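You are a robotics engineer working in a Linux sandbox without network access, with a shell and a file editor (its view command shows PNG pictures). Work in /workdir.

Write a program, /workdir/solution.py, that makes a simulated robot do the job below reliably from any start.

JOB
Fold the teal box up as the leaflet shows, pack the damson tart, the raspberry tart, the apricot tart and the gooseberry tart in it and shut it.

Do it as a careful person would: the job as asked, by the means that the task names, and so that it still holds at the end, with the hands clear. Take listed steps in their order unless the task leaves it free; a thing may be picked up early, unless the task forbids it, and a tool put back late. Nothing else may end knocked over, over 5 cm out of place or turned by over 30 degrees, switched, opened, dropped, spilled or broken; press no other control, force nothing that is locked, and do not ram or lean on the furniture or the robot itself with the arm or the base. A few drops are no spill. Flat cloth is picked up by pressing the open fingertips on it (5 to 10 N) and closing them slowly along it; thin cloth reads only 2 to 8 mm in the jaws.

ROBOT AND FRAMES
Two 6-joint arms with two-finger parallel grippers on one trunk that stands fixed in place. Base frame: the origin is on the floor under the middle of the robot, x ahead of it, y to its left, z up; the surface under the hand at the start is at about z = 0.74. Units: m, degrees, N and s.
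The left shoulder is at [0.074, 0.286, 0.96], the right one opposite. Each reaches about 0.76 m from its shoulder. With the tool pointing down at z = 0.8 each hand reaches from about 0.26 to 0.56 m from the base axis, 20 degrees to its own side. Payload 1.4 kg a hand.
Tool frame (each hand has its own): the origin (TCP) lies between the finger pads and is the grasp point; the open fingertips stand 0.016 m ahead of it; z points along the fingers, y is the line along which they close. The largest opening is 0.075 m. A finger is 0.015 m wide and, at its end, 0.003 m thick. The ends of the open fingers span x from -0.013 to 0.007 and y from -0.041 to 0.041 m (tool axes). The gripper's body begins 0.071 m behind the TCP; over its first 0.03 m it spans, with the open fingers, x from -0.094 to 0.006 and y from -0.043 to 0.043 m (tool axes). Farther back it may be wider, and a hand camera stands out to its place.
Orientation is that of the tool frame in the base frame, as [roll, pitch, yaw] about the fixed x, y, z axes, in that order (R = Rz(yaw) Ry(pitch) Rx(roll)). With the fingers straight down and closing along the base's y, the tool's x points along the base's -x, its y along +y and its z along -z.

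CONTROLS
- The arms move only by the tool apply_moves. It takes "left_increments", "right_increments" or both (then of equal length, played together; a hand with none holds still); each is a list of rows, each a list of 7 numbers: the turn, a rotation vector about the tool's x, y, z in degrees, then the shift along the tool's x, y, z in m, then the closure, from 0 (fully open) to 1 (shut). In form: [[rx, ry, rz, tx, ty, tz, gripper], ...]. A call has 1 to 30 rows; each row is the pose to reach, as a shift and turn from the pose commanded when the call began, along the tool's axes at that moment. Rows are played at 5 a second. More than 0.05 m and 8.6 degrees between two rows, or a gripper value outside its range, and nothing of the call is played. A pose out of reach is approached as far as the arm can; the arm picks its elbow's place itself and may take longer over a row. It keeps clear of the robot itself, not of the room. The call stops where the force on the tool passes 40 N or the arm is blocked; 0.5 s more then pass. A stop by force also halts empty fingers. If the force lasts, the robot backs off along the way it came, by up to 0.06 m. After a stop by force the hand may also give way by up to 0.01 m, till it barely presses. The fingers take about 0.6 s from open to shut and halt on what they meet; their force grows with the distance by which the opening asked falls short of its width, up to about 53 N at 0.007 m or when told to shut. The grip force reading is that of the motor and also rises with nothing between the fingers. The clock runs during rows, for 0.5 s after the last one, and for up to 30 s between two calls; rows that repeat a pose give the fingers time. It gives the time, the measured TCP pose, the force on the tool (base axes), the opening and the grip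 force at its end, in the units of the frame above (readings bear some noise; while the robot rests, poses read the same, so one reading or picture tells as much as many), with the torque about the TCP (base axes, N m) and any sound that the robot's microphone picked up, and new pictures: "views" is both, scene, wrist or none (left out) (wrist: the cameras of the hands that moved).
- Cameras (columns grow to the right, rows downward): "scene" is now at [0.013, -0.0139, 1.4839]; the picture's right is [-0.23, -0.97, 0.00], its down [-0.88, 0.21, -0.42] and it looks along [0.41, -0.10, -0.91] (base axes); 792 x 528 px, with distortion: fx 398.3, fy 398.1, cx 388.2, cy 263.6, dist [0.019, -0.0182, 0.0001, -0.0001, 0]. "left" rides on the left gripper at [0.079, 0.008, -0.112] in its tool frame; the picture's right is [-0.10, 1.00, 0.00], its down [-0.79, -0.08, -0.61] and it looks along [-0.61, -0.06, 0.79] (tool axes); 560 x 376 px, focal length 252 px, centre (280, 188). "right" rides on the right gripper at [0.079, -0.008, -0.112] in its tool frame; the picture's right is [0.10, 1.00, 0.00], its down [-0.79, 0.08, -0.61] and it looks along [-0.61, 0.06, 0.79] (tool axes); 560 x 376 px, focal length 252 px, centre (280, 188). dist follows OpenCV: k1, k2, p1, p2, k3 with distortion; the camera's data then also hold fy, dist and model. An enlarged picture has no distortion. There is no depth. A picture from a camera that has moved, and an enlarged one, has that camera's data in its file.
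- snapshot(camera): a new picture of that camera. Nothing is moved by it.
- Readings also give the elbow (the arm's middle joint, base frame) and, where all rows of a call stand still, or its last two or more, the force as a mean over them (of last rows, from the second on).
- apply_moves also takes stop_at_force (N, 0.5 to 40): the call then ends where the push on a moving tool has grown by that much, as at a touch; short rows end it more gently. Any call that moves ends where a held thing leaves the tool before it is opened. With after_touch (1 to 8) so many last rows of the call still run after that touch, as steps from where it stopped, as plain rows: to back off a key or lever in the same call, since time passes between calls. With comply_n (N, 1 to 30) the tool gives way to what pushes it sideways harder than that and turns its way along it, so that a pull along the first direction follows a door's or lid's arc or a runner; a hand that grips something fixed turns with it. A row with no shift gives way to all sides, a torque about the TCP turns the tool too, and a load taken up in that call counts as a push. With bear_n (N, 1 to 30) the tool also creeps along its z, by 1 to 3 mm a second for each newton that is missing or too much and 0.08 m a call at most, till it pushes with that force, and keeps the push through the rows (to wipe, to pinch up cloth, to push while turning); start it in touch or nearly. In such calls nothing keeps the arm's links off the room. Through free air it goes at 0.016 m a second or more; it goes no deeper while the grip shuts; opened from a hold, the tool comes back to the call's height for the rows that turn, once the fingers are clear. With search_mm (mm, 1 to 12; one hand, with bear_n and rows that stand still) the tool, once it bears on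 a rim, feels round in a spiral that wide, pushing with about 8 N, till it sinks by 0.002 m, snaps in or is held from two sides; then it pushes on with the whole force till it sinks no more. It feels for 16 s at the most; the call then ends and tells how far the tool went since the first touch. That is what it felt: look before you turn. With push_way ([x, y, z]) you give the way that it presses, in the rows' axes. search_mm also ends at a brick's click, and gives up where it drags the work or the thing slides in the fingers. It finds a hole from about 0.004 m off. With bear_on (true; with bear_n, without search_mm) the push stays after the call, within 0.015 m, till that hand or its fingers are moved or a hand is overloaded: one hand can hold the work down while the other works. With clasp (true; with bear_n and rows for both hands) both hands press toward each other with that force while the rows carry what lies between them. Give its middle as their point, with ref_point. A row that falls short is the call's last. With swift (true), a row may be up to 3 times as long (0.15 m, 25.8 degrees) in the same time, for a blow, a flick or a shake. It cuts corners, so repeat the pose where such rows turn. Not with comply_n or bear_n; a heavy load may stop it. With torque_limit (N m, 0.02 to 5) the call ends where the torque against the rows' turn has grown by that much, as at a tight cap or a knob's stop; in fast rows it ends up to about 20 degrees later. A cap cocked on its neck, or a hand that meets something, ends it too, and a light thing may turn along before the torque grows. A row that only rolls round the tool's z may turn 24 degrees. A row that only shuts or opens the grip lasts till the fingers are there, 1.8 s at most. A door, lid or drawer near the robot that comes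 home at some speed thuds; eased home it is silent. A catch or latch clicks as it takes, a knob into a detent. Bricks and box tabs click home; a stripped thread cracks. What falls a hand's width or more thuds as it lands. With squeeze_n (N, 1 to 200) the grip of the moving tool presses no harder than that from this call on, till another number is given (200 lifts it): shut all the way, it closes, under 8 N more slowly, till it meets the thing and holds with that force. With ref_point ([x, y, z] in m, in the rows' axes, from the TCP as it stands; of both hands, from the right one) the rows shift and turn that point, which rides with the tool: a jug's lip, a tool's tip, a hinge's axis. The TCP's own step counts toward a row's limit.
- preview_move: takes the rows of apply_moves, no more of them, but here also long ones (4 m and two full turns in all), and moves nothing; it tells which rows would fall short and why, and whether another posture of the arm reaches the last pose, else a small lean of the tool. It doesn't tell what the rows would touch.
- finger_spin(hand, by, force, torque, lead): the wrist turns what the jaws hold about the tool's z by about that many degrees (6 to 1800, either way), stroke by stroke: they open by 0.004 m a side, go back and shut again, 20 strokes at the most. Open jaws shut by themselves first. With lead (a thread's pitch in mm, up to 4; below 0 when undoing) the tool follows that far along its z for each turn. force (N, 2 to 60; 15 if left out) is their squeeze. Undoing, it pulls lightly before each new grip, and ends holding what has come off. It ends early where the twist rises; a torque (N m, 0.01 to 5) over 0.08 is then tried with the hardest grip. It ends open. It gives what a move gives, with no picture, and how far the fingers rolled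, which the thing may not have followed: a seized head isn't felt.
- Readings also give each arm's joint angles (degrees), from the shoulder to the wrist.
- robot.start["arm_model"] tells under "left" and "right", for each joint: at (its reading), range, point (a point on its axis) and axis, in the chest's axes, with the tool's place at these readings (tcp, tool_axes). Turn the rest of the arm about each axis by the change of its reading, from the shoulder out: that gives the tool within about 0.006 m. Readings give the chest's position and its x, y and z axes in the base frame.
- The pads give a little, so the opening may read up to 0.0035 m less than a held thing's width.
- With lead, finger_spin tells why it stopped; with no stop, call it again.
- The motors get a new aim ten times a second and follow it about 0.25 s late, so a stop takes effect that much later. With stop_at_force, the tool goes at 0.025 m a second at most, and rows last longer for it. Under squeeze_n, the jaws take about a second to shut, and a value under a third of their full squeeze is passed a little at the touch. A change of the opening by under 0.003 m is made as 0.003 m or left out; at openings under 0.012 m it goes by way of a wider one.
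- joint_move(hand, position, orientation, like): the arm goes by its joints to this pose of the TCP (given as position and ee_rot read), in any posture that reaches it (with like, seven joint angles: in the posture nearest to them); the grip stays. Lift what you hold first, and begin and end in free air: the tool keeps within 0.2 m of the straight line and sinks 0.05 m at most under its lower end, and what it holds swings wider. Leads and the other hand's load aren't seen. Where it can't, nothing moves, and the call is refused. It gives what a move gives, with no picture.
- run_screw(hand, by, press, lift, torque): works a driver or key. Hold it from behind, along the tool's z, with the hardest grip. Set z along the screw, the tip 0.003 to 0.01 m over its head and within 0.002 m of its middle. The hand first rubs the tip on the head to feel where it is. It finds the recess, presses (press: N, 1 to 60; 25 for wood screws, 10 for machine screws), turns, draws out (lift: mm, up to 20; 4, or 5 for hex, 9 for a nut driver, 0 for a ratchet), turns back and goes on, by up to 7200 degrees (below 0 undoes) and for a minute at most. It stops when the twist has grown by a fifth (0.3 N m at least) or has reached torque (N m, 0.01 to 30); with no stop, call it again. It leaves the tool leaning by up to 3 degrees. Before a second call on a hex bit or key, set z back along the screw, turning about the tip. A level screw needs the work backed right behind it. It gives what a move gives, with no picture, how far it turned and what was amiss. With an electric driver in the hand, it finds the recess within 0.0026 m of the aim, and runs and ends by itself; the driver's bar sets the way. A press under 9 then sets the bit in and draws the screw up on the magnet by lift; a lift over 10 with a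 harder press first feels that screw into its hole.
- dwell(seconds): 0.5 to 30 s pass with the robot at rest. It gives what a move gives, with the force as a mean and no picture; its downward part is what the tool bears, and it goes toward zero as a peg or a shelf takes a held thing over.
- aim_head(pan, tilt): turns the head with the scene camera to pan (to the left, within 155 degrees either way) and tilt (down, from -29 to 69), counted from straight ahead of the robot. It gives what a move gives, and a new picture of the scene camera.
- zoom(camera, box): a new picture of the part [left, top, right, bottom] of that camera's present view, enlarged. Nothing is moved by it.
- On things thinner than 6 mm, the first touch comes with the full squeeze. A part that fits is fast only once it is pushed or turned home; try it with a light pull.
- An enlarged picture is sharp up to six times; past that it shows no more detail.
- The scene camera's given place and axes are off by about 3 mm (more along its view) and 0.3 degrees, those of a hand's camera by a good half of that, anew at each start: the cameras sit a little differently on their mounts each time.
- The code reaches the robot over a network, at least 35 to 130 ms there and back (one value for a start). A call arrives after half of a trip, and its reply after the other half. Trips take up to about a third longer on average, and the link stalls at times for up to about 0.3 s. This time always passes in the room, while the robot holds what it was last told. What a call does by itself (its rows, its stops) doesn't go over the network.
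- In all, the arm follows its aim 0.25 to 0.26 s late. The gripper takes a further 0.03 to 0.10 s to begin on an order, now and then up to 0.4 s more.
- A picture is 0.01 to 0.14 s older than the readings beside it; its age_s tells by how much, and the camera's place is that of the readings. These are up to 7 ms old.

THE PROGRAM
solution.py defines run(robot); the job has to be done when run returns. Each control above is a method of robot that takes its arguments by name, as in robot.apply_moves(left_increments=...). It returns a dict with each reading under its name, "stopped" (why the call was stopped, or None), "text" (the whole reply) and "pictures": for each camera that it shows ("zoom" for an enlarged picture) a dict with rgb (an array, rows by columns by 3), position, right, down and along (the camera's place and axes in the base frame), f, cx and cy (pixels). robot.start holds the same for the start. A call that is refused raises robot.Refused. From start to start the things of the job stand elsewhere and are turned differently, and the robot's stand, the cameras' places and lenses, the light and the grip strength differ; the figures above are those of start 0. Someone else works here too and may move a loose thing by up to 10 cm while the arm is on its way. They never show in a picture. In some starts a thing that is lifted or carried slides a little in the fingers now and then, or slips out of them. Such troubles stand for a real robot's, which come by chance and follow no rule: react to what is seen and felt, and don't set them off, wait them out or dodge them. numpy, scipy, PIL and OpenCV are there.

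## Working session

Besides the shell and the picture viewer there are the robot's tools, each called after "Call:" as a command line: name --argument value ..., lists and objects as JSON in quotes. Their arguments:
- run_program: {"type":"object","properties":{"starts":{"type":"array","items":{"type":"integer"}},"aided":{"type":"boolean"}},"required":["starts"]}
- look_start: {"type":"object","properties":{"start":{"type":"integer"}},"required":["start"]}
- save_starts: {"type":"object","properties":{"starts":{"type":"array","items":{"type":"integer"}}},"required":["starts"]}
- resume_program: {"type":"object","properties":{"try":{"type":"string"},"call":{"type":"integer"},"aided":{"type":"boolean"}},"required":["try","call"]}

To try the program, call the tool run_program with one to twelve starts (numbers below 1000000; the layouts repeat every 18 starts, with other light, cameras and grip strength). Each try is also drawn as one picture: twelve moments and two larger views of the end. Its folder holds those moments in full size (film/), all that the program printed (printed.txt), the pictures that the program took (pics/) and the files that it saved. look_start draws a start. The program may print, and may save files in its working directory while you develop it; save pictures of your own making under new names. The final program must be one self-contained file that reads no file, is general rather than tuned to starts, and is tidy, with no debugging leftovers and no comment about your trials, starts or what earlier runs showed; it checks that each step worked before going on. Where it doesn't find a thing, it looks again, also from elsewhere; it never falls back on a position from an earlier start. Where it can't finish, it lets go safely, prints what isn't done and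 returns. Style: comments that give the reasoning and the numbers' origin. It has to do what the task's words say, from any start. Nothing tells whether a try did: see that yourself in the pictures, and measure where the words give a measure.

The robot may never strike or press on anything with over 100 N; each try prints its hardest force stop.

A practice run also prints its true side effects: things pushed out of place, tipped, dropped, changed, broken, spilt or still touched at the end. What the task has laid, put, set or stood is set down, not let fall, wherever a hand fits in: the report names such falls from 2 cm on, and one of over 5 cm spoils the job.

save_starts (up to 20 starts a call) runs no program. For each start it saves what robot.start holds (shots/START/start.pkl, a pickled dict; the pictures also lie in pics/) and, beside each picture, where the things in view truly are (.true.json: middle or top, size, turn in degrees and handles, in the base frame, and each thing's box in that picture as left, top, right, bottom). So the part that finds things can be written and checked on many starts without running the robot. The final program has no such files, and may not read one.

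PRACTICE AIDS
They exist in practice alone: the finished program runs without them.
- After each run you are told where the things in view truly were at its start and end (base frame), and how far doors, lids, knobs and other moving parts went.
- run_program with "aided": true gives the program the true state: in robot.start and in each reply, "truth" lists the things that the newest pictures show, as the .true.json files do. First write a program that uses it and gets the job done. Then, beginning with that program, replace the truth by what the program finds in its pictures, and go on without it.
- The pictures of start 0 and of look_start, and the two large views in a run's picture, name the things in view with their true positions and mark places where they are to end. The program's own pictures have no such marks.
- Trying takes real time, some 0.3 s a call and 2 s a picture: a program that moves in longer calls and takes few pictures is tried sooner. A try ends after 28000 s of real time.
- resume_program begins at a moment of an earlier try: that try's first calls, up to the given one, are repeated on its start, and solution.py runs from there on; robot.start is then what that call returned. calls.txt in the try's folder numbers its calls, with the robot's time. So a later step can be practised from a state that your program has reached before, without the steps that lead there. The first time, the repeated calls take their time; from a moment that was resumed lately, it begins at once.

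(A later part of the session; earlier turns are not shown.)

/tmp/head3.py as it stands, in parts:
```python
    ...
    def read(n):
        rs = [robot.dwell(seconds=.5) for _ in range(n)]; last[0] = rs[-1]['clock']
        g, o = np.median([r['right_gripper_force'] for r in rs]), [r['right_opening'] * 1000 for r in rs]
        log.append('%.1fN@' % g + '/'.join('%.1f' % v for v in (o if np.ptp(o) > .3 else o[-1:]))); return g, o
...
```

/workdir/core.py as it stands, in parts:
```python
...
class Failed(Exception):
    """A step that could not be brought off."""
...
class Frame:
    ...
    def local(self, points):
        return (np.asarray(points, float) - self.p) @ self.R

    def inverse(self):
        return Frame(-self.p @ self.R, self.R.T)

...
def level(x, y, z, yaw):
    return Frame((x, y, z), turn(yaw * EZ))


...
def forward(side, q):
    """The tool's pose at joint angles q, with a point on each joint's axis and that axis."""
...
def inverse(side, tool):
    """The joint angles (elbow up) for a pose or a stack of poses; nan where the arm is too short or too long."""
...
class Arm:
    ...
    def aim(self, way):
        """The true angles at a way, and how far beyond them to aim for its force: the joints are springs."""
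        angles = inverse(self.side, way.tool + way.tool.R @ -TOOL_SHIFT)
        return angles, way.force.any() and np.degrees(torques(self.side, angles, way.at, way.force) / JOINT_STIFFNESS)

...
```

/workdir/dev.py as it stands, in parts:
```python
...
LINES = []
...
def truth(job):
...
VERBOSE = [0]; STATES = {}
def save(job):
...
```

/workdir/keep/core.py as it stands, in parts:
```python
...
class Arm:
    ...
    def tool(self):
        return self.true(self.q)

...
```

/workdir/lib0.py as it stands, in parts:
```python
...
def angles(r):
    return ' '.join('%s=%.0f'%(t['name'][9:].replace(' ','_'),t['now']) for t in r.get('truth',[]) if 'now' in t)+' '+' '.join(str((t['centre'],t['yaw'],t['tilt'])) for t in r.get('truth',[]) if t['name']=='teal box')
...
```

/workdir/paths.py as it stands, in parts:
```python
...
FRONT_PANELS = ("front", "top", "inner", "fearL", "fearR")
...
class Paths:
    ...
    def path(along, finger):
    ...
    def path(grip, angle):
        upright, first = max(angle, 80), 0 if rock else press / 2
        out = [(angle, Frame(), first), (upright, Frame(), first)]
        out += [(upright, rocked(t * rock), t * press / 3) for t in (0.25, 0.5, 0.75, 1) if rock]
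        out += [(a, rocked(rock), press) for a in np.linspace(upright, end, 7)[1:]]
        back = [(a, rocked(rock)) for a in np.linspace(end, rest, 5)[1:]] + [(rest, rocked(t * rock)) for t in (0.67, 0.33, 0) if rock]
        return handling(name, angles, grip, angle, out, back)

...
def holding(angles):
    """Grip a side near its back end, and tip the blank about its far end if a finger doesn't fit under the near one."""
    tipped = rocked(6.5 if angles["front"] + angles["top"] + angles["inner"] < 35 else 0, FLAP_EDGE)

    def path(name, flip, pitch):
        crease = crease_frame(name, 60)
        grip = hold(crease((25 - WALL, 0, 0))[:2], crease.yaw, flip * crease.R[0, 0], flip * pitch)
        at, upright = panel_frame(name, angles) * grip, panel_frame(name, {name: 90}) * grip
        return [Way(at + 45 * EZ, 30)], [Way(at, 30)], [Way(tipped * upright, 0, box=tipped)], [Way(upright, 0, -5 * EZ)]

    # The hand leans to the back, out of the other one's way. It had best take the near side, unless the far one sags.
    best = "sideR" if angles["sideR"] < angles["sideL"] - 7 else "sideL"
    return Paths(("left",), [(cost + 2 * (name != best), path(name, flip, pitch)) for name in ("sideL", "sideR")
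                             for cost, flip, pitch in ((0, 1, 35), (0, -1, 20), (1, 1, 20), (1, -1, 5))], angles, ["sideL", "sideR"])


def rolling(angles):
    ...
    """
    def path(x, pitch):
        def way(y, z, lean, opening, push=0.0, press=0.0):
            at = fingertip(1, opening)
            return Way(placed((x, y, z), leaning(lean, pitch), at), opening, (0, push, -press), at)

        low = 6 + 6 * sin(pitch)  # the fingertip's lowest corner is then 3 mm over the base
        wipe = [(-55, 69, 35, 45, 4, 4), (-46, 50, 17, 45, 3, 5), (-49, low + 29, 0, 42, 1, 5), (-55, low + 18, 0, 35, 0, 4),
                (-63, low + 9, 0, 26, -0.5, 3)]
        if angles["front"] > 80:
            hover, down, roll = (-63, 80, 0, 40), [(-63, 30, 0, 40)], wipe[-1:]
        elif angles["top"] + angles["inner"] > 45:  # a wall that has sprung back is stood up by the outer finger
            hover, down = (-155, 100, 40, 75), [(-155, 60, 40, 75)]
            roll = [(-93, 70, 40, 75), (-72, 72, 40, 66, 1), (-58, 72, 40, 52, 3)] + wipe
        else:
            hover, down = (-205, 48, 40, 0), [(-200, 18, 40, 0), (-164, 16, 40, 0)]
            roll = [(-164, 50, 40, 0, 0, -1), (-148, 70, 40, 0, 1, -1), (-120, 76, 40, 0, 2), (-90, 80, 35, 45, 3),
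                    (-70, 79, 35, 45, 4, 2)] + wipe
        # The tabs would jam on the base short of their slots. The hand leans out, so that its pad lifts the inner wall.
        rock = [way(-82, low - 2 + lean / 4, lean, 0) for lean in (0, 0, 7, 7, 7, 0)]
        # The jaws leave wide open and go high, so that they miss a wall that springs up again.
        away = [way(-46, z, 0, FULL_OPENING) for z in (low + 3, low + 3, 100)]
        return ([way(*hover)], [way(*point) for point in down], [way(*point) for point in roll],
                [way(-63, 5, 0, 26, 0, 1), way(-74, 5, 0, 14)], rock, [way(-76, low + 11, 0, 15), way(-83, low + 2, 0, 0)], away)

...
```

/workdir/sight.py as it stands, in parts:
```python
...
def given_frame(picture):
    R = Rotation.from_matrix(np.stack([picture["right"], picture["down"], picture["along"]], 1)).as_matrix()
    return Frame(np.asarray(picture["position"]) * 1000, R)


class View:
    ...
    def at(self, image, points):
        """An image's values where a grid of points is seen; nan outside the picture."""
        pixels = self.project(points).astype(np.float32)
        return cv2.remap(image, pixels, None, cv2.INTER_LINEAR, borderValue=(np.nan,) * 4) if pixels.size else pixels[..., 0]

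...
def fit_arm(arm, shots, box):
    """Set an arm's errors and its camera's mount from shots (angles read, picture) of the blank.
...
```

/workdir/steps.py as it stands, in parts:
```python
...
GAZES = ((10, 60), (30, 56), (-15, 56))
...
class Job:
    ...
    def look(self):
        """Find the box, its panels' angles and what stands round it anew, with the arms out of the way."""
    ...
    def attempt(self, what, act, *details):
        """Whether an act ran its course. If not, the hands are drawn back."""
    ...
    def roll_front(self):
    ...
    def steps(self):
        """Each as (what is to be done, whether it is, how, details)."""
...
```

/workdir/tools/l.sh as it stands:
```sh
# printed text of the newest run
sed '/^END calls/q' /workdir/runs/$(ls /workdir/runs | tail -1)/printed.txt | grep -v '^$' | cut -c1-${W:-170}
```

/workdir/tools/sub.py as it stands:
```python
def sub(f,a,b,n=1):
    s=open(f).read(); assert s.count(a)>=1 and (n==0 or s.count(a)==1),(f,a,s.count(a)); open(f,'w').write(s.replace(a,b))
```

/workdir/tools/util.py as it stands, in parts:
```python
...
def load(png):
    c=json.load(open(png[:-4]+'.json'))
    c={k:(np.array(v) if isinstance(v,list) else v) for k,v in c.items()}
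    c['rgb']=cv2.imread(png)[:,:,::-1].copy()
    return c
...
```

```bash
cd /workdir && cat > /tmp/three.py <<'E'
from PIL import Image
import glob
d=sorted(glob.glob('/workdir/runs/*_start*'))[-1]
fs=sorted(glob.glob(d+'/pics/*.png'))[-3:]; print(fs)
ims=[Image.open(f) for f in fs]
m=Image.new('RGB',(760+560,510))
m.paste(ims[0].resize((760,int(ims[0].height*760/ims[0].width))),(0,0)); m.paste(ims[1],(760,0))
m.save('/tmp/a.png')
E
python3 /tmp/three.py; cat tools/recal.py; cat dev.py
```

```text
['/workdir/runs/132_start148/pics/492_zoom.png', '/workdir/runs/132_start148/pics/493_right.png', '/workdir/runs/132_start148/pics/494_left.png']
# collects the sightings of the calibration of every run that still has its pictures -> /tmp/sight.pkl
import sys,glob,json,pickle,os
sys.path.insert(0,'/workdir/tools'); from util import load
exec(''.join(open('/workdir/'+f).read() for f in 'core.py model.py sight.py paths.py steps.py'.split()))
S0=pickle.load(open('/workdir/shots/0/start.pkl','rb'))
class Rb:
    def __init__(s,pics): s.start=S0; s.pics=pics; s.Refused=Failed
    def zoom(s,**k): return {'pictures':{'zoom':load(s.pics.pop(0))}}
    def aim_head(s,**k): return {**S0,'pictures':{'scene':load(s.scene)}}
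OUT={}
for d in sys.argv[2:]:
    fs=sorted(glob.glob(d+'/pics/*zoom.png'))[:40]; hand=[f for f in fs if abs(json.load(open(f[:-3]+'json'))['cx']-280)<.6 and json.load(open(f[:-3]+'json'))['f']<300][:24]
    rb=Rb(fs[:4]); rb.scene=sorted(glob.glob(d+'/pics/*scene.png'))[1]; job=Job(rb); job.head.aim(GAZES[0]); job.box=job.head.level()
    if not job.box: print(d,'nobox'); continue
    job.left.parked=job.right.parked=True; job.look()
    for arm,F in ((job.left,hand[:12]),(job.right,hand[12:])):
        M=forward(arm.side,arm.q)[0].inverse()*given_frame(S0['pictures'][arm.name]); shots=[]
        for f in F: p=load(f); shots.append((inverse(arm.side,given_frame(p)*M.inverse()),p))
        n=fit_arm(arm,shots,job.box); views=[View(p,None) for _,p in shots]; hidden=hand_shadow(views[0],arm.mount,FULL_OPENING); L=[]
        for (q,_),view in zip(shots,views):
            view.frame,view.teal[hidden]=arm.true(q)*arm.mount,np.nan; seen,cert=sight_blank(view,job.box)
            lever=np.eye(6); lever[:3,3:]=np.radians(np.cross(np.eye(3),seen.p-arm.true(q).p)).T
            s=arm.true(q).inverse()*seen; L.append((q,s.p,s.R,np.linalg.inv(np.linalg.cholesky(4*np.linalg.inv(cert)+lever@np.diag(VIEW_NOISE**2)@lever.T))))
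        OUT[os.path.basename(d),arm.name]=dict(L=L,box=(job.box.p,job.box.R),error=arm.error,n=n)
pickle.dump(OUT,open(sys.argv[1],'wb'))


# ---------------------------------------------------------------- practice only
import pickle, sys, time, traceback
np.set_printoptions(precision=1, suppress=True, linewidth=200)
NAMES = {'left side':'sideL','right side':'sideR','left front ear':'fearL','right front ear':'fearR','left back ear':'bearL','right back ear':'bearR',
         'front wall':'front','wall top':'top','inner wall':'inner','back wall':'back','lid':'lid','lid flap':'flap','left lid wing':'wingL','right lid wing':'wingR'}
MID = {'base':(0,0,0),'sideL':(-105.6,0,0),'sideR':(105.6,0,0),'fearL':(-106,-112.7,0),'fearR':(106,-112.7,0),'bearL':(-106,110.7,0),'bearR':(106,110.7,0),
       'front':(0,-110.7,0),'top':(0,-138.1,0),'back':(0,110.8,0),'lid':(0,216.5,0),'flap':(0,317.5,0)}
class Spy:
    """counts the calls and keeps the newest truth"""
    def __init__(self, robot): self.robot, self.calls, self.truth, self.pics = robot, 0, robot.start.get('truth', []), 0; self.start, self.Refused = robot.start, robot.Refused
    def resume(self, calls):
        self.calls = calls; self.start = dict(self.dwell(seconds=.5)); self.start['pictures'] = {h: {'rgb': np.zeros((376, 560, 3))} for h in ('left', 'right')}; return self
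    def __getattr__(self, name):
        def call(**k):
            self.calls += 1
            r = getattr(self.robot, name)(**k)
            if r.get('truth'): self.truth = r['truth']
            if name == 'zoom': self.pics += 1; self.zoomed = [self.pics, r['pictures']['zoom']['f'], r['pictures']['zoom']['cx']]
            if r.get('stopped'): say('   STOP #%d %s' % (self.calls, r['stopped'].split(';')[0].split('(the read')[0].replace('stopped in ', '').replace('the force on the tool passed its limit at', 'force')[:50]) + ' o%.1f/%.1f g%.1f/%.1f' % (r['left_opening'] * 1000, r['right_opening'] * 1000, r['left_gripper_force'], r['right_gripper_force']))
            if 'thud' in r['text'].lower() or 'crack' in r['text'].lower(): say('   SOUND ' + r['text'][-200:])
            return r
        return call
LINES = []
def say(*a): print(*a); LINES.append(' '.join(map(str, a)))
TRUE = dict.fromkeys(PANELS, 0.0)
def truth(job):
    things = job.rig.robot.truth
    T = {t['name'][9:]: t for t in things if t['name'].startswith('teal box')}
    for k, n in NAMES.items():
        TRUE[n] = T[k]['now'] if k in T else job.angles[n]
    tarts = {t['name'].split()[0]: vec(*t['centre']) * 1000 - 9 * EZ for t in things if t['name'].endswith('tart')}
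    F = panel_frames(TRUE); A, B = [], []
    for k, n in list(NAMES.items()) + [('', 'base')]:
        if k in T and n in MID: A.append(F[n](MID[n])[:2]); B.append(np.array(T[k]['centre'][:2]) * 1000)
    if len(A) < 3: return None, TRUE, tarts
    A, B = np.array(A), np.array(B); a, b = A - A.mean(0), B - B.mean(0)
    yaw = atan2((a[:,0]*b[:,1]-a[:,1]*b[:,0]).sum(), (a*b).sum()); c = B.mean(0) - turn(yaw*EZ)[:2,:2] @ A.mean(0)
    return level(*c, 740, yaw), TRUE, tarts
SCORE = [0]
_sight_box = sight_box
def sight_box(*a):
    r = _sight_box(*a); SCORE.append(r[0])
    return r
_find_tart, LOW = find_tart, {}
def find_tart(view, name, middle, reach, cell, table):
    r = _find_tart(view, name, middle, reach, cell, table)
    if cell < 1 and 0.3 < r[1] < min(0.5, LOW.get(name, 1) - 0.03): LOW[name] = r[1]; say('  weak %s %.2f' % (name, r[1]))
    return r
VERBOSE = [0]; STATES = {}
def save(job):
    state = dict(zoom=job.rig.robot.zoomed, job={k: v for k, v in vars(job).items() if k in ('box', 'angles', 'guesses', 'table', 'boards', 'signs', 'tarts', 'things') or type(v) in (int, float, bool, np.bool_)},
        arms=[{k: getattr(a, k) for k in ('error', 'mount', 'calibrated', 'parked')} for a in (job.left, job.right)], head=job.head.error, clicks=job.rig.clicks)
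    def plain(v):
        if isinstance(v, Frame): return ('F', v.p.round(3).tolist(), rotvec(v.R).round(5).tolist())
        if isinstance(v, np.ndarray): return ('A', v.round(3).tolist())
        if isinstance(v, dict): return {k: plain(x) for k, x in v.items() if k != 'things'}
        if isinstance(v, list): return [plain(x) for x in v]
        return v.item() if isinstance(v, np.generic) else v
    STATES[job.rig.robot.calls] = plain(state); pickle.dump(STATES, open('states.pkl', 'wb'))
def restore(job, S):
    def rich(v):
        if isinstance(v, tuple) and v[0] == 'F': return Frame(v[1], turn(v[2]))
        if isinstance(v, tuple) and v[0] == 'A': return np.array(v[1])
        if isinstance(v, dict): return {k: rich(x) for k, x in v.items()}
        return [rich(x) for x in v] if isinstance(v, list) else v
    S = rich(S); vars(job).update(S['job']); job.head.error = S['head']; job.rig.clicks = S['clicks']; job.take_stock(); job.table = job.table or [vec(243,-470,740),vec(760,740,740)]
    for arm, a in zip((job.left, job.right), S['arms']):
        vars(arm).update(a); arm.correct(arm.error[:11]); arm.take(job.rig.reply); arm.settle(); arm.way.opening = 0 if arm.opening < 2 else arm.opening; job.rig.sync(arm)
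def watch(job):
    look, move, choose, arrange, shift = job.look, job.rig.move, job.choose, job.arrange, job.shift
    shown = dict(job.angles)
    def looked():
        del SCORE[:]; look(); box, T, tarts = truth(job); save(job)
        s = '#%d s%.0f%s (%.0f %.0f %.0f)' % (job.rig.robot.calls, 100 * max(SCORE), '!' * ((len(SCORE) - 1) // 3), *job.box.p[:2], job.box.yaw)
        for k, v in job.angles.items():
            if (abs(v - shown[k]) > 3.5 and not (k != 'front' and v == LOCKED.get(k))) or (box and abs(v - T[k]) > 4 and k not in ('top', 'inner')): s += ' %s=%.0f' % (k, v) + ('(%.0f)' % T[k] if box and abs(T[k] - v) > 2 else ''); shown[k] = v
        for k in FILLINGS:
            if job.angles['lid'] > 80: pass
            elif k not in job.tarts: s += ' no-' + k
            elif k in tarts and np.abs(job.tarts[k] - tarts[k]).max() > 11: s += ' %s off %s' % (k, job.tarts[k] - tarts[k])
            elif job.is_packed(k) and k not in shown: s += ' %s at %s' % (k, job.box.local(job.tarts[k])[:2]); shown[k] = 1
        if len(job.boards) != 1 or len(job.signs) != 1: s += ' boards %d signs %d' % (len(job.boards), len(job.signs))
        say(s + (' clicks %d' % job.rig.clicks if job.rig.clicks != shown.get('c', 0) else '')); shown['c'] = job.rig.clicks
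    def arranged(*a, **k):
        t = time.time(); plans = arrange(*a, **k); say('  %s %s' % (sys._getframe(1).f_code.co_name, ' '.join('%s%.0f' % (p.arm.name[0], p.merit) for p in plans))); return plans
    def shifted(goal, paths, slide): say('  %s>(%.0f %.0f %.0f)' % ('-~'[paths is dragging], *goal.p[:2], goal.yaw)); r = shift(goal, paths, slide); r or say('NO'); return r
    def traced(arm, ways, *a, **k):
        stop = move(arm, ways, *a, **k)
        f = sys._getframe(1)
        while f.f_code.co_name in ('jaws', 'reach'): f = f.f_back
        if VERBOSE[0] and job.box and f.f_code.co_name != 'travel':
            w = arm.way; at = job.box.local(arm.tool(w.at)); e = at - job.box.local(w.tool(w.at)); old = dict(TRUE); T = truth(job)[1]
            print('    %s:%s at' % (f.f_code.co_name, arm.name[0]), at, 'e', e, 'F', (arm.force @ job.box.R).round(), 'o%.1f g%.0f' % (arm.opening, arm.grip),
                  ' '.join('%s=%.0f' % (k, v) for k, v in T.items() if abs(v - old[k]) > 1), 'CLICK' if 'click' in job.rig.reply['text'].lower() else '')
        return stop
    job.look, job.rig.move, job.arrange, job.shift = looked, traced, arranged, shifted
def run(robot):
    job = Job(Spy(robot).resume(CALL) if STATE else Spy(robot)); watch(job); t = time.time()
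    try:
        if STATE: restore(job, STATE)
        main(job)
    except Exception: say(traceback.format_exc()[-700:] if sys.exc_info()[0] is not Failed else 'FAILED %s' % sys.exc_info()[1])
    print('END calls %d real %.0fs' % (job.rig.robot.calls, time.time() - t)); print('\n' * 3000 + LINES[-1][-100:])
TAIL = 2
def do(job, first=0, last=99):
    for what, done, *act in job.steps()[first:last]:
        if not done(): say('==', act[1] if len(act) > 1 and isinstance(act[1], str) else what)
        job.until(what, done, *act)
def probe(job, arm, tag=''):
    """the true fingertips, from the hand's camera"""
    job.rig.wait(.5); view = View(job.rig.zoom(arm.name, (0, 0), (560, 376)), arm.tool * arm.mount)
    view.teal[hand_shadow(view, arm.mount, arm.opening)] = np.nan
    seen = fit_box(view, job.box, job.angles, (12, 8, 5, 3, 2, 1.5, 1.5), vec(30, 30, 15, 4, 4, 4))[0]
    f = lambda box, tool: '%s %s' % tuple(box.local(tool(fingertip(s, arm.opening))) for s in (1, -1))
    print('  probe', tag, 'cam', f(seen, arm.tool), 'read', f(job.box, arm.tool), 'plan', f(job.box, arm.way.tool), 'o%.1f' % arm.opening, border_score(view, seen, job.angles))
def snap(job, lo=(-90,-110,0), hi=(90,110,130)):
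    job.head.view(job.box(np.array(list(itertools.product(*zip(lo, hi))), float)), 5)
    print('      ', ' '.join('%s=%.0f' % (NAMES[t['name'][9:]], t['now']) for t in job.rig.robot.truth if 'now' in t and NAMES[t['name'][9:]] in family('back')))
```

View /tmp/a.png

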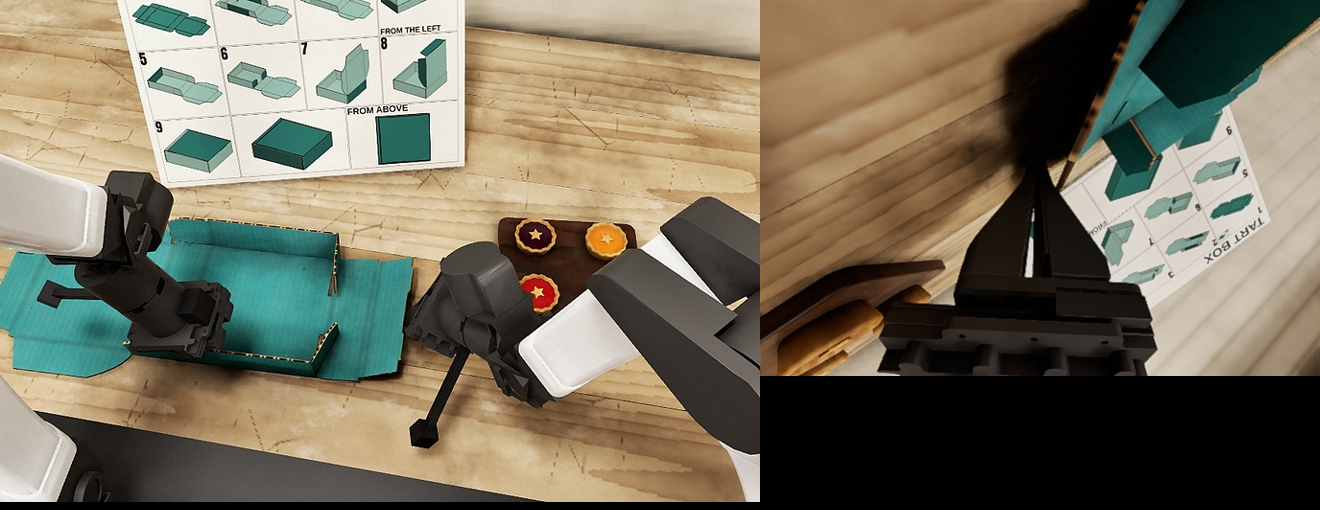

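```bash
cd /workdir && cat tools/build.sh && cat > tools/restate.py <<'E'
# states.pkl for a run of the final file: python3 tools/restate.py RUN_startN CALL "dict(sideL=80,...)"
import sys,glob,json,pickle,os
sys.path.insert(0,'/workdir/tools'); from util import load
exec(''.join(open('/workdir/'+f).read() for f in 'core.py model.py sight.py paths.py steps.py dev.py'.split()))
S0=pickle.load(open('/workdir/shots/0/start.pkl','rb'))
class Rb:
    def __init__(s,pics): s.start=S0; s.pics=pics; s.Refused=Failed; s.zoomed=None; s.calls=int(sys.argv[2])
    def zoom(s,**k): return {'pictures':{'zoom':load(s.pics.pop(0))}}
    def aim_head(s,**k): return {**S0,'pictures':{'scene':load(s.scene)}}
d='/workdir/runs/'+sys.argv[1]; num=lambda f:int(os.path.basename(f).split('_')[0])
fs=sorted(glob.glob(d+'/pics/*zoom.png'),key=num)[:40]; hand=[f for f in fs if abs(json.load(open(f[:-3]+'json'))['cx']-280)<.6 and json.load(open(f[:-3]+'json'))['f']<300][:24]
rb=Rb(fs[:4]); rb.scene=sorted(glob.glob(d+'/pics/*scene.png'),key=num)[1]; job=Job(rb); job.head.aim(GAZES[0]); job.box=job.head.level()
job.left.parked=job.right.parked=True; job.look()
for arm,F in ((job.left,hand[:12]),(job.right,hand[12:])):
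    M=forward(arm.side,arm.q)[0].inverse()*given_frame(S0['pictures'][arm.name]); shots=[]
    for f in F: p=load(f); shots.append((inverse(arm.side,given_frame(p)*M.inverse()),p))
    print(fit_arm(arm,shots,job.box),arm.error); arm.calibrated=True
job.angles.update(eval(sys.argv[3])); os.chdir(d)
if os.path.exists('states.pkl'): STATES.update(pickle.load(open('states.pkl','rb')))
save(job)
E
export OMP_NUM_THREADS=1 OPENBLAS_NUM_THREADS=1; ulimit -v 3000000; timeout 500 python3 tools/restate.py 120_start148 425 "dict(sideL=78,sideR=78,fearL=78,fearR=83)"
cat > exp.py <<'E'
def main(job):
    job.look(); VERBOSE[0] = 1
    move = job.rig.move; n = [0]
    def m(arm, ways, *a, **k):
        s = move(arm, ways, *a, **k)
        if sys._getframe(1).f_code.co_name == 'reach' and arm is job.right:
            job.rig.zoom('scene', (250, 150), (500, 400)); T = truth(job)[1]; print('      ', *['%.0f' % T[k] for k in FRONT_PANELS]); n[0] += 1
            if n[0] > 5: raise Failed('enough')
        return s
    job.rig.move = m
    job.roll_front()
E
sh tools/build.sh 120_start148 425
```

```text
# usage: build.sh [RUN CALL]
cd /workdir && python3 - "$@" <<'P'
import sys,glob,pickle
t='\nSTATE = None\n'
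if len(sys.argv)>2:
    S=pickle.load(open(glob.glob('runs/%s%s'%(sys.argv[1],'' if 'start' in sys.argv[1] else '*'))[0]+'/states.pkl','rb')); t='\nSTATE = %r\nCALL = %s\n'%(S[int(sys.argv[2])],sys.argv[2])
s=''.join(open(f).read() for f in 'core.py model.py sight.py paths.py steps.py dev.py exp.py'.split())+t
open('solution.py','w').write(s); exec(s)
P
12 [ 0.1  0.2  0.6 -2.7  0.8  1.7 -6.6  0.6  0.9 -0.1 -1.2]
12 [ 0.3  0.5  0.5  0.1  1.1  4.6  3.1 -0.6 -0.9 -0.  -1.7]
```

Call:
resume_program --try "120_start148" --call 425 --aided true

```text
start 148: the program ran to its end; ended at 1066 s after 26 calls; force stops 1, the hardest at 40 N; side effects: sr box left side is still touched; picture: runs/133_start148/film.png
truly, at the start (base frame, m): teal box middle [0.325, 0.297, 0.741], turned 14.0 degrees; damson tart middle [0.512, -0.078, 0.761], turned -174.0 degrees; teal box inside top [0.324, 0.298, 0.743], turned 14.0 degrees; raspberry tart middle [0.429, -0.087, 0.761], turned -151.0 degrees; apricot tart middle [0.522, -0.167, 0.761], turned -128.0 degrees; gooseberry tart middle [0.438, -0.176, 0.761], turned -105.0 degrees; teal box front wall middle [0.352, 0.189, 0.741], turned to -0.0 degrees (shut 90.0, open 0.0); teal box wall top middle [0.358, 0.163, 0.741], turned to -0.0 degrees (shut 90.0, open 0.0); teal box inner wall middle [0.365, 0.136, 0.741], turned to 0.0 degrees (shut 90.0, open 0.0); teal box left front ear middle [0.25, 0.162, 0.741], turned to -0.0 degrees (shut 90.0, open 0.0); teal box right front ear middle [0.454, 0.213, 0.741], turned to -0.0 degrees (shut 90.0, open 0.0); teal box left side middle [0.222, 0.271, 0.741], turned to 0.0 degrees (shut 90.0, open 0.0); teal box right side middle [0.427, 0.322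, 0.741], turned to 0.0 degrees (shut 90.0, open 0.0); teal box back wall middle [0.298, 0.404, 0.741], turned to -0.0 degrees (shut 90.0, open 0.0); teal box left back ear middle [0.195, 0.378, 0.741], turned to 0.0 degrees (shut 90.0, open 0.0); cooling board middle [0.475, -0.127, 0.746], turned -174.0 degrees
truly, at the end (base frame, m): teal box middle [0.362, 0.246, 0.742], turned 2.0 degrees; damson tart middle [0.512, -0.078, 0.761], turned -174.0 degrees; teal box inside top [0.362, 0.248, 0.743], turned 2.0 degrees; raspberry tart middle [0.429, -0.087, 0.761], turned -151.0 degrees; apricot tart middle [0.522, -0.167, 0.761], turned -128.0 degrees; gooseberry tart middle [0.438, -0.176, 0.761], turned -105.0 degrees; teal box left back ear middle [0.276, 0.353, 0.765], turned to -0.0 degrees (shut 90.0, open 0.0); teal box left front ear middle [0.312, 0.153, 0.766], turned to 73.8 degrees (shut 90.0, open 0.0); teal box left side middle [0.281, 0.243, 0.766], turned to 89.6 degrees (shut 90.0, open 0.0); teal box front wall middle [0.367, 0.135, 0.742], turned to 0.1 degrees (shut 90.0, open 0.0); teal box right front ear middle [0.424, 0.162, 0.771], turned to 83.5 degrees (shut 90.0, open 0.0); teal box wall top middle [0.368, 0.108, 0.743], turned to 18.3 degrees (shut 90.0, open 0.0); teal box inner wall middle [0.369, 0.082, 0.751], turned to -1.0 degrees (shut 90.0, open 0.0); teal box back wall middle [0.358, 0.357, 0.741], turned to 0.1 degrees (shut 90.0, open 0.0); teal box right side middle [0.449, 0.25, 0.765], turned to 77.6 degrees (shut 90.0, open 0.0); teal box left lid wing middle [0.258, 0.461, 0.742], turned to 0.0 degrees (shut 90.0, open 0.0)
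truly, parts that move: teal box front wall turns from 90 (shut) to 0 (open) degrees: -0 at the start, -0 to 15.9 on the way, 0.1 at the end; teal box wall top turns from 90 (shut) to 0 (open) degrees: -0 at the start, -0.3 to 35.4 on the way, 18.3 at the end; teal box inner wall turns from 90 (shut) to 0 (open) degrees: 0 at the start, -1 to 13.5 on the way, -1 at the end; teal box left front ear turns from 90 (shut) to 0 (open) degrees: -0 at the start, -0.8 to 148.8 on the way, 73.8 at the end; teal box right front ear turns from 90 (shut) to 0 (open) degrees: -0 at the start, -0 to 146.8 on the way, 83.5 at the end; teal box left side turns from 90 (shut) to 0 (open) degrees: 0 at the start, 0 to 131.6 on the way, 89.6 at the end; teal box right side turns from 90 (shut) to 0 (open) degrees: 0 at the start, 0 to 133 on the way, 77.6 at the end; teal box back wall turns from 90 (shut) to 0 (open) degrees: -0 at the start, -0.5 to 1.9 on the way, 0.1 at the end














































































































































































































































































































































































































































































































































































































































































































































































































































































































































































































































































































































































































































































































































































































































































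







































































































































































































































































































































































































































































































































































































































































































































































































































































































































































































































































































FAILED enough
```

```bash
cd /workdir && sh tools/l.sh
```

```text
#431 s96 (364 245 2) sideR=78 fearR=84 sideL=78 fearL=73
  roll_front l8 r4
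    m:l at [-86.3  60.4  68.4] e [ 0.2  0.4 -0.4] F [3. 2. 0.] o30.3 g0  
    m:l at [-86.6  59.6  24.2] e [-0.1 -0.4  0.3] F [-0.  2.  2.] o30.3 g0  
    m:l at [-87.   60.2  23.6] e [-0.5  0.2 -0.3] F [ 1.  1. -0.] o2.2 g29  
    m:l at [-81.7  66.1  55.2] e [-0.2  1.7 -0.4] F [ 1. -1. -2.] o2.2 g29 back=2 lid=1 sideL=85 
    m:r at [  -0.3 -205.    48.6] e [-0.3 -0.   0.6] F [0. 0. 4.] o0.0 g0  
    m:r at [   0.9 -168.4   12.4] e [ 0.9 -4.4 -3.6] F [-2. -5.  2.] o0.0 g0  
       1 0 0 72 84
    m:l at [-83.2  61.3  23.8] e [-1.7  1.3 -0.6] F [-1.  3.  8.] o2.6 g30 front=11 top=11 inner=9 back=0 lid=0 sideR=89 sideL=89 
    m:r at [  -1.2 -171.7   43.2] e [-1.2 -7.7 -6.8] F [ 5.  3. -7.] o0.0 g0 front=14 top=15 inner=13 
       14 15 13 73 84
    m:r at [  -1.5 -155.3   61.5] e [-1.5 -7.3 -8.5] F [ 0. -4. -4.] o0.0 g0 front=16 top=35 
       16 35 14 74 84
    m:r at [  -2.7 -113.9   80.7] e [-2.7  6.1  4.7] F [-1. -2. -1.] o0.0 g0 front=0 top=18 inner=-1 sideR=78 sideL=90 
       0 18 -1 74 84
    m:r at [ -4.4 -81.   88.5] e [-4.4  9.   8.5] F [-2. -4.  1.] o45.1 g0  
       0 18 -1 74 84
    m:r at [ -8.8 -62.1  81.4] e [-8.8  7.9  2.4] F [-2. -2.  1.] o45.1 g0  
       0 18 -1 74 84
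FAILED enough
END calls 451 real 60s
```

```bash
cd /workdir && python3 - <<'E'
import sys; sys.path.insert(0,'tools')
from sub import sub
sub('paths.py','''            roll = [(-164, 50, 40, 0, 0, -1), (-148, 70, 40, 0, 1, -1), (-120, 76, 40, 0, 2), (-90, 80, 35, 45, 3),
                    (-70, 79, 35, 45, 4, 2)] + wipe''','''            roll = [(-160, 38, 40, 0, 1, -1), (-146, 50, 40, 0, 2, -1.5), (-127, 56, 40, 0, 3, -1.5), (-104, 62, 40, 0, 4),
                    (-90, 80, 35, 45, 3), (-70, 79, 35, 45, 4, 2)] + wipe''')
sub('dev.py',"; print('\\n' * 3000 + LINES[-1][-100:])","; print(' ' * 3000 + LINES[-1][-100:])")
E
cat > keep/exp_roll.py <<'E'
def main(job):
    job.look()
    move = job.rig.move
    def m(arm, ways, *a, **k):
        s = move(arm, ways, *a, **k)
        if sys._getframe(1).f_code.co_name in ('reach', 'roll_front') and arm is job.right:
            job.rig.zoom('scene', (200, 120), (520, 400)); T = truth(job)[1]; w = arm.way; at = job.box.local(arm.tool(w.at)); e = at - job.box.local(w.tool(w.at))
            print('  ', at[1:].round(), e[1:].round(), 'o%.0f' % arm.opening, *['%.0f' % T[k] for k in FRONT_PANELS], 'c', job.rig.clicks)
        return s
    job.rig.move = m
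    for _ in range(2):
        job.attempt('roll', job.roll_front); job.look()
        if job.angles['front'] > 80: break
E
cp keep/exp_roll.py exp.py; sh tools/build.sh 120_start148 425
```

```text
(no output)
```

Call:
resume_program --try "120_start148" --call 425 --aided true

```text
start 148: the program ran to its end; ended at 1225 s after 126 calls; force stops 0; side effects: none; picture: runs/134_start148/film.png
truly, at the start (base frame, m): teal box middle [0.325, 0.297, 0.741], turned 14.0 degrees; damson tart middle [0.512, -0.078, 0.761], turned -174.0 degrees; teal box inside top [0.324, 0.298, 0.743], turned 14.0 degrees; raspberry tart middle [0.429, -0.087, 0.761], turned -151.0 degrees; apricot tart middle [0.522, -0.167, 0.761], turned -128.0 degrees; gooseberry tart middle [0.438, -0.176, 0.761], turned -105.0 degrees; teal box front wall middle [0.352, 0.189, 0.741], turned to -0.0 degrees (shut 90.0, open 0.0); teal box wall top middle [0.358, 0.163, 0.741], turned to -0.0 degrees (shut 90.0, open 0.0); teal box inner wall middle [0.365, 0.136, 0.741], turned to 0.0 degrees (shut 90.0, open 0.0); teal box left front ear middle [0.25, 0.162, 0.741], turned to -0.0 degrees (shut 90.0, open 0.0); teal box right front ear middle [0.454, 0.213, 0.741], turned to -0.0 degrees (shut 90.0, open 0.0); teal box left side middle [0.222, 0.271, 0.741], turned to 0.0 degrees (shut 90.0, open 0.0); teal box right side middle [0.427, 0.322, 0.741], turned to 0.0 degrees (shut 90.0, open 0.0); teal box back wall middle [0.298, 0.404, 0.741], turned to -0.0 degrees (shut 90.0, open 0.0); teal box left back ear middle [0.195, 0.378, 0.741], turned to 0.0 degrees (shut 90.0, open 0.0); cooling board middle [0.475, -0.127, 0.746], turned -174.0 degrees
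truly, at the end (base frame, m): teal box middle [0.362, 0.246, 0.742], turned 2.0 degrees; damson tart middle [0.512, -0.078, 0.761], turned -174.0 degrees; teal box inside top [0.362, 0.247, 0.743], turned 2.0 degrees; raspberry tart middle [0.429, -0.087, 0.761], turned -151.0 degrees; apricot tart middle [0.522, -0.167, 0.761], turned -128.0 degrees; gooseberry tart middle [0.438, -0.176, 0.761], turned -105.0 degrees; teal box left lid wing middle [0.259, 0.462, 0.742], turned to 0.0 degrees (shut 90.0, open 0.0); teal box lid flap middle [0.351, 0.563, 0.742], turned to 0.0 degrees (shut 90.0, open 0.0); teal box lid middle [0.355, 0.462, 0.741], turned to 0.0 degrees (shut 90.0, open 0.0); teal box left back ear middle [0.271, 0.353, 0.765], turned to -0.0 degrees (shut 90.0, open 0.0); wooden peg middle [0.3, -0.92, 0.748], turned -75.0 degrees; teal box back wall middle [0.358, 0.356, 0.741], turned to -0.0 degrees (shut 90.0, open 0.0); teal box right lid wing middle [0.45, 0.468, 0.742], turned to 0.8 degrees (shut 90.0, open 0.0)
truly, parts that move: teal box front wall turns from 90 (shut) to 0 (open) degrees: -0 at the start, -0 to 14.1 on the way, -0 at the end; teal box wall top turns from 90 (shut) to 0 (open) degrees: -0 at the start, -0 to 73.7 on the way, 40.5 at the end; teal box inner wall turns from 90 (shut) to 0 (open) degrees: 0 at the start, -0.6 to 13.6 on the way, -0.1 at the end; teal box left front ear turns from 90 (shut) to 0 (open) degrees: -0 at the start, -0 to 81.9 on the way, 74.4 at the end; teal box right front ear turns from 90 (shut) to 0 (open) degrees: -0 at the start, -0 to 83.5 on the way, 83.5 at the end; teal box left side turns from 90 (shut) to 0 (open) degrees: 0 at the start, 0 to 90.5 on the way, 77.3 at the end;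 teal box right side turns from 90 (shut) to 0 (open) degrees: 0 at the start, 0 to 77.6 on the way, 77.6 at the end; teal box back wall turns from 90 (shut) to 0 (open) degrees: -0 at the start, -0 to 1.9 on the way, -0 at the end
                                                                                                                                                                                                                                                                                                                                                                                                                                                                                                                                                                                                                                                                                                                                                                                                                                                                                                                                                                                                                                                                                                                                                                                                                                                                                                                                                                                                                                                                                                                                                                                                                                                                                                                                                                                                                                                                                                                                                                                                                                                                                                                                                                                                                                                        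                                                                                                                                                                                                                                                                                                                       #551 s96 (364 247 2)
```

```bash
cd /workdir && sh tools/l.sh | cut -c1-200
```

```text
#431 s97 (364 245 2) sideR=78 fearR=84 sideL=78 fearL=73
  roll_front l8 r4
   [-169.   13.] [-5. -3.] o0 1 0 0 72 84 c 0
   [-165.   32.] [-5. -6.] o0 13 17 13 73 84 c 0
   [-151.   46.] [-5. -4.] o0 14 36 14 73 84 c 0
   [-128.   55.] [-1. -1.] o0 12 74 12 74 84 c 0
   [-92.  72.] [12. 10.] o0 -0 40 -1 74 84 c 0
   [-82.  87.] [8. 7.] o45 -0 40 -1 74 84 c 0
   [-63.  81.] [7. 2.] o45 -0 40 -1 74 84 c 0
   [-52.  64.] [ 3. -5.] o45 -0 40 -1 74 84 c 0
   [-43.  43.] [ 3. -7.] o45 -0 40 -1 74 84 c 0
   [-50.  29.] [-1. -9.] o42 -0 40 -1 74 84 c 0
   [-58.  20.] [-3. -7.] o35 0 40 -1 73 84 c 0
   [-67.  15.] [-4. -3.] o26 0 40 -1 75 84 c 0
   [-63.   8.] [0. 3.] o26 0 40 -1 76 84 c 0
   [-73.   7.] [1. 2.] o16 0 40 -1 77 84 c 0
   [-82.   9.] [0. 2.] o0 0 40 -1 81 84 c 0
   [-46.  98.] [-0. -2.] o75 -0 40 -1 76 84 c 0
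#491 s97 (364 246 2) top=22 inner=19
  roll_front l8 r4
   [-165.   15.] [-1. -1.] o1 0 43 1 76 84 c 0
   [-158.   39.] [2. 1.] o1 7 50 2 76 84 c 0
   [-144.   51.] [2. 1.] o1 10 66 5 76 84 c 0
   [-119.   65.] [8. 9.] o1 -0 41 -0 76 84 c 0
   [-92.  72.] [12. 10.] o1 -0 41 -0 76 84 c 0
   [-82.  85.] [8. 5.] o45 -0 41 -0 76 84 c 0
   [-63.  81.] [7. 2.] o45 -0 41 -0 76 84 c 0
   [-53.  64.] [ 2. -5.] o45 -0 41 -0 76 84 c 0
   [-43.  43.] [ 3. -7.] o45 -0 41 -0 76 84 c 0
   [-50.  29.] [-1. -9.] o42 -0 41 -0 76 84 c 0
   [-58.  21.] [-3. -7.] o35 -0 41 -0 76 84 c 0
   [-66.  16.] [-3. -3.] o26 0 41 -0 78 84 c 0
   [-63.   9.] [-0.  4.] o26 -0 41 -0 78 84 c 0
   [-73.   8.] [1. 3.] o16 -0 41 -0 79 84 c 0
   [-83.  10.] [-1.  3.] o0 -0 41 -0 82 84 c 0
   [-46.  97.] [-0. -3.] o75 -0 41 -0 74 84 c 0
#551 s96 (364 247 2)
END calls 551 real 289s
```

```bash
cd /workdir && python3 - <<'E'
import sys; sys.path.insert(0,'tools')
from sub import sub
sub('paths.py','''        elif angles["top"] + angles["inner"] > 45:  # a wall that has sprung back is stood up by the outer finger''','''        elif curl > 45 and angles["front"] > 25:  # a wall that has sprung back is stood up by the outer finger''')
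sub('paths.py','''        else:
            hover, down = (-205, 48, 40, 0), [(-200, 18, 40, 0), (-164, 16, 40, 0)]
            roll = [(-160, 38, 40, 0, 1, -1), (-146, 50, 40, 0, 2, -1.5), (-127, 56, 40, 0, 3, -1.5), (-104, 62, 40, 0, 4),
                    (-90, 80, 35, 45, 3), (-70, 79, 35, 45, 4, 2)] + wipe''','''        else:
            if curl > 30:  # an upper crease has given way before the lowest one, so the finger has to get under the wall itself
                under, lift = (-124, 14, 40, 0, 2), [(-119, 26, 40, 0, 2, -3), (-111, 36, 40, 0, 3, -2), (-98, 44, 40, 0, 4, -1)]
            else:
                under, lift = (-164, 16, 40, 0), [(-162, 42, 40, 0, 0, -1), (-146, 56, 40, 0, 1.5, -1), (-122, 62, 40, 0, 2.5, -1)]
            hover, down = (-205, 48, 40, 0), [(-200, 18, 40, 0), under]
            roll = lift + [(-90, 80, 35, 45, 3), (-70, 79, 35, 45, 4, 2)] + wipe''')
sub('paths.py','''    """
    def path(x, pitch):
        def way(y, z, lean, opening, push=0.0, press=0.0):''','''    """
    curl = angles["top"] + angles["inner"]

    def path(x, pitch):
        def way(y, z, lean, opening, push=0.0, press=0.0):''')
sub('paths.py','''6.5 if angles["front"] + angles["top"] + angles["inner"] < 35 else 0''','''0 if angles["front"] > 25 else 6.5''')
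sub('dev.py',"; print(' ' * 3000 + LINES[-1][-100:])","")
E
sh tools/build.sh 120_start148 425
```

```text
(no output)
```

Call:
resume_program --try "120_start148" --call 425 --aided true

```text
start 148: the program ran to its end; ended at 1234 s after 122 calls; force stops 0; side effects: none; picture: runs/135_start148/film.png
truly, at the start (base frame, m): teal box middle [0.325, 0.297, 0.741], turned 14.0 degrees; damson tart middle [0.512, -0.078, 0.761], turned -174.0 degrees; teal box inside top [0.324, 0.298, 0.743], turned 14.0 degrees; raspberry tart middle [0.429, -0.087, 0.761], turned -151.0 degrees; apricot tart middle [0.522, -0.167, 0.761], turned -128.0 degrees; gooseberry tart middle [0.438, -0.176, 0.761], turned -105.0 degrees; teal box front wall middle [0.352, 0.189, 0.741], turned to -0.0 degrees (shut 90.0, open 0.0); teal box wall top middle [0.358, 0.163, 0.741], turned to -0.0 degrees (shut 90.0, open 0.0); teal box inner wall middle [0.365, 0.136, 0.741], turned to 0.0 degrees (shut 90.0, open 0.0); teal box left front ear middle [0.25, 0.162, 0.741], turned to -0.0 degrees (shut 90.0, open 0.0); teal box right front ear middle [0.454, 0.213, 0.741], turned to -0.0 degrees (shut 90.0, open 0.0); teal box left side middle [0.222, 0.271, 0.741], turned to 0.0 degrees (shut 90.0, open 0.0); teal box right side middle [0.427, 0.322, 0.741], turned to 0.0 degrees (shut 90.0, open 0.0); teal box back wall middle [0.298, 0.404, 0.741], turned to -0.0 degrees (shut 90.0, open 0.0); teal box left back ear middle [0.195, 0.378, 0.741], turned to 0.0 degrees (shut 90.0, open 0.0); cooling board middle [0.475, -0.127, 0.746], turned -174.0 degrees
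truly, at the end (base frame, m): teal box middle [0.364, 0.25, 0.742], turned 4.0 degrees; damson tart middle [0.512, -0.078, 0.761], turned -174.0 degrees; teal box inside top [0.364, 0.252, 0.743], turned 4.0 degrees; raspberry tart middle [0.429, -0.087, 0.761], turned -151.0 degrees; apricot tart middle [0.522, -0.167, 0.761], turned -128.0 degrees; gooseberry tart middle [0.438, -0.176, 0.761], turned -105.0 degrees; teal box left lid wing middle [0.254, 0.463, 0.742], turned to 1.4 degrees (shut 90.0, open 0.0); teal box lid flap middle [0.343, 0.567, 0.741], turned to 0.0 degrees (shut 90.0, open 0.0); teal box lid middle [0.35, 0.466, 0.741], turned to 0.0 degrees (shut 90.0, open 0.0); teal box left back ear middle [0.271, 0.355, 0.765], turned to 0.1 degrees (shut 90.0, open 0.0); teal box right lid wing middle [0.445, 0.475, 0.742], turned to 0.8 degrees (shut 90.0, open 0.0); wooden peg middle [0.3, -0.92, 0.748], turned -75.0 degrees; teal box back wall middle [0.357, 0.361, 0.741], turned to -0.0 degrees (shut 90.0, open 0.0)
truly, parts that move: teal box front wall turns from 90 (shut) to 0 (open) degrees: -0 at the start, -2.1 to 62.6 on the way, 10.2 at the end; teal box wall top turns from 90 (shut) to 0 (open) degrees: -0 at the start, -0 to 158.9 on the way, 155 at the end; teal box inner wall turns from 90 (shut) to 0 (open) degrees: 0 at the start, -1.3 to 23.9 on the way, 22.3 at the end; teal box left front ear turns from 90 (shut) to 0 (open) degrees: -0 at the start, -0 to 120.3 on the way, 116 at the end; teal box right front ear turns from 90 (shut) to 0 (open) degrees: -0 at the start, -0 to 113.4 on the way, 87.7 at the end; teal box left side turns from 90 (shut) to 0 (open) degrees: 0 at the start, 0 to 92 on the way, 78.4 at the end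; teal box right side turns from 90 (shut) to 0 (open) degrees: 0 at the start, 0 to 84.4 on the way, 68 at the end; teal box back wall turns from 90 (shut) to 0 (open) degrees: -0 at the start, -0 to 2.5 on the way, -0 at the end
#431 s97 (364 245 2) sideR=78 fearR=84 sideL=78 fearL=73
  roll_front l8 r4
   [-168.   13.] [-4. -3.] o0 1 0 0 72 84 c 0
   [-170.   34.] [-8. -8.] o0 12 14 12 73 84 c 0
   [-152.   50.] [-6. -6.] o0 14 36 14 73 84 c 0
   [-123.   61.] [-1. -1.] o0 11 80 12 74 84 c 0
   [-88.  83.] [2. 3.] o45 9 80 9 74 84 c 0
   [-69.  78.] [ 1. -1.] o45 9 103 9 74 84 c 0
   [-56.  64.] [-1. -5.] o45 6 127 9 84 84 c 0
   [-46.  45.] [ 0. -5.] o45 3 137 9 88 88 c 0
   [-53.  30.] [-4. -8.] o42 0 136 7 88 87 c 0
   [-59.  21.] [-4. -6.] o35 -0 148 8 93 92 c 0
   [-66.  15.] [-3. -3.] o27 -0 158 8 103 100 c 0
   [-66.  13.] [-3.  8.] o27 -0 158 9 104 101 c 0
   [-73.  15.] [ 1. 10.] o20 -2 157 10 100 99 c 0
   [-83.   9.] [-1.  2.] o1 -1 94 -0 90 87 c 0
   [-47.  98.] [-1. -2.] o75 -0 81 -1 88 87 c 0
#489 s88 (364 247 3) front=12 top=35 inner=35
  roll_front l8 r4
   [-119.   18.] [5. 4.] o0 0 81 -1 88 87 c 0
   [-119.   24.] [-0. -2.] o0 32 82 -1 88 87 c 0
   [-109.   35.] [ 2. -1.] o0 49 82 -1 88 87 c 0
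   [-100.   40.] [-2. -4.] o0 63 82 -1 89 87 c 0
   [-84.  84.] [6. 4.] o45 37 86 -0 88 87 c 0
   [-64.  82.] [6. 3.] o45 44 103 1 88 87 c 0
   [-48.  75.] [7. 6.] o45 59 108 -0 96 113 c 0
   [-41.  60.] [ 5. 10.] o45 59 108 -0 100 113 c 0
   [-46.  47.] [3. 8.] o42 53 110 -0 88 106 c 0
   [-70.  22.] [-15.  -6.] o36 11 138 3 93 92 c 0
   [-76.  17.] [-13.  -2.] o26 6 151 4 98 97 c 0
   [-72.  11.] [-9.  6.] o26 -0 158 6 101 100 c 0
   [-79.  14.] [-5.  9.] o17 -0 159 3 100 98 c 0
   [-77.  15.] [5. 7.] o0 4 157 11 114 108 c 0
   [-46.  99.] [-0. -1.] o75 9 155 23 119 87 c 0
#547 s92 (366 251 4) front=7 top=40 inner=40 sideR=69 fearR=88
END calls 547 real 295s
```

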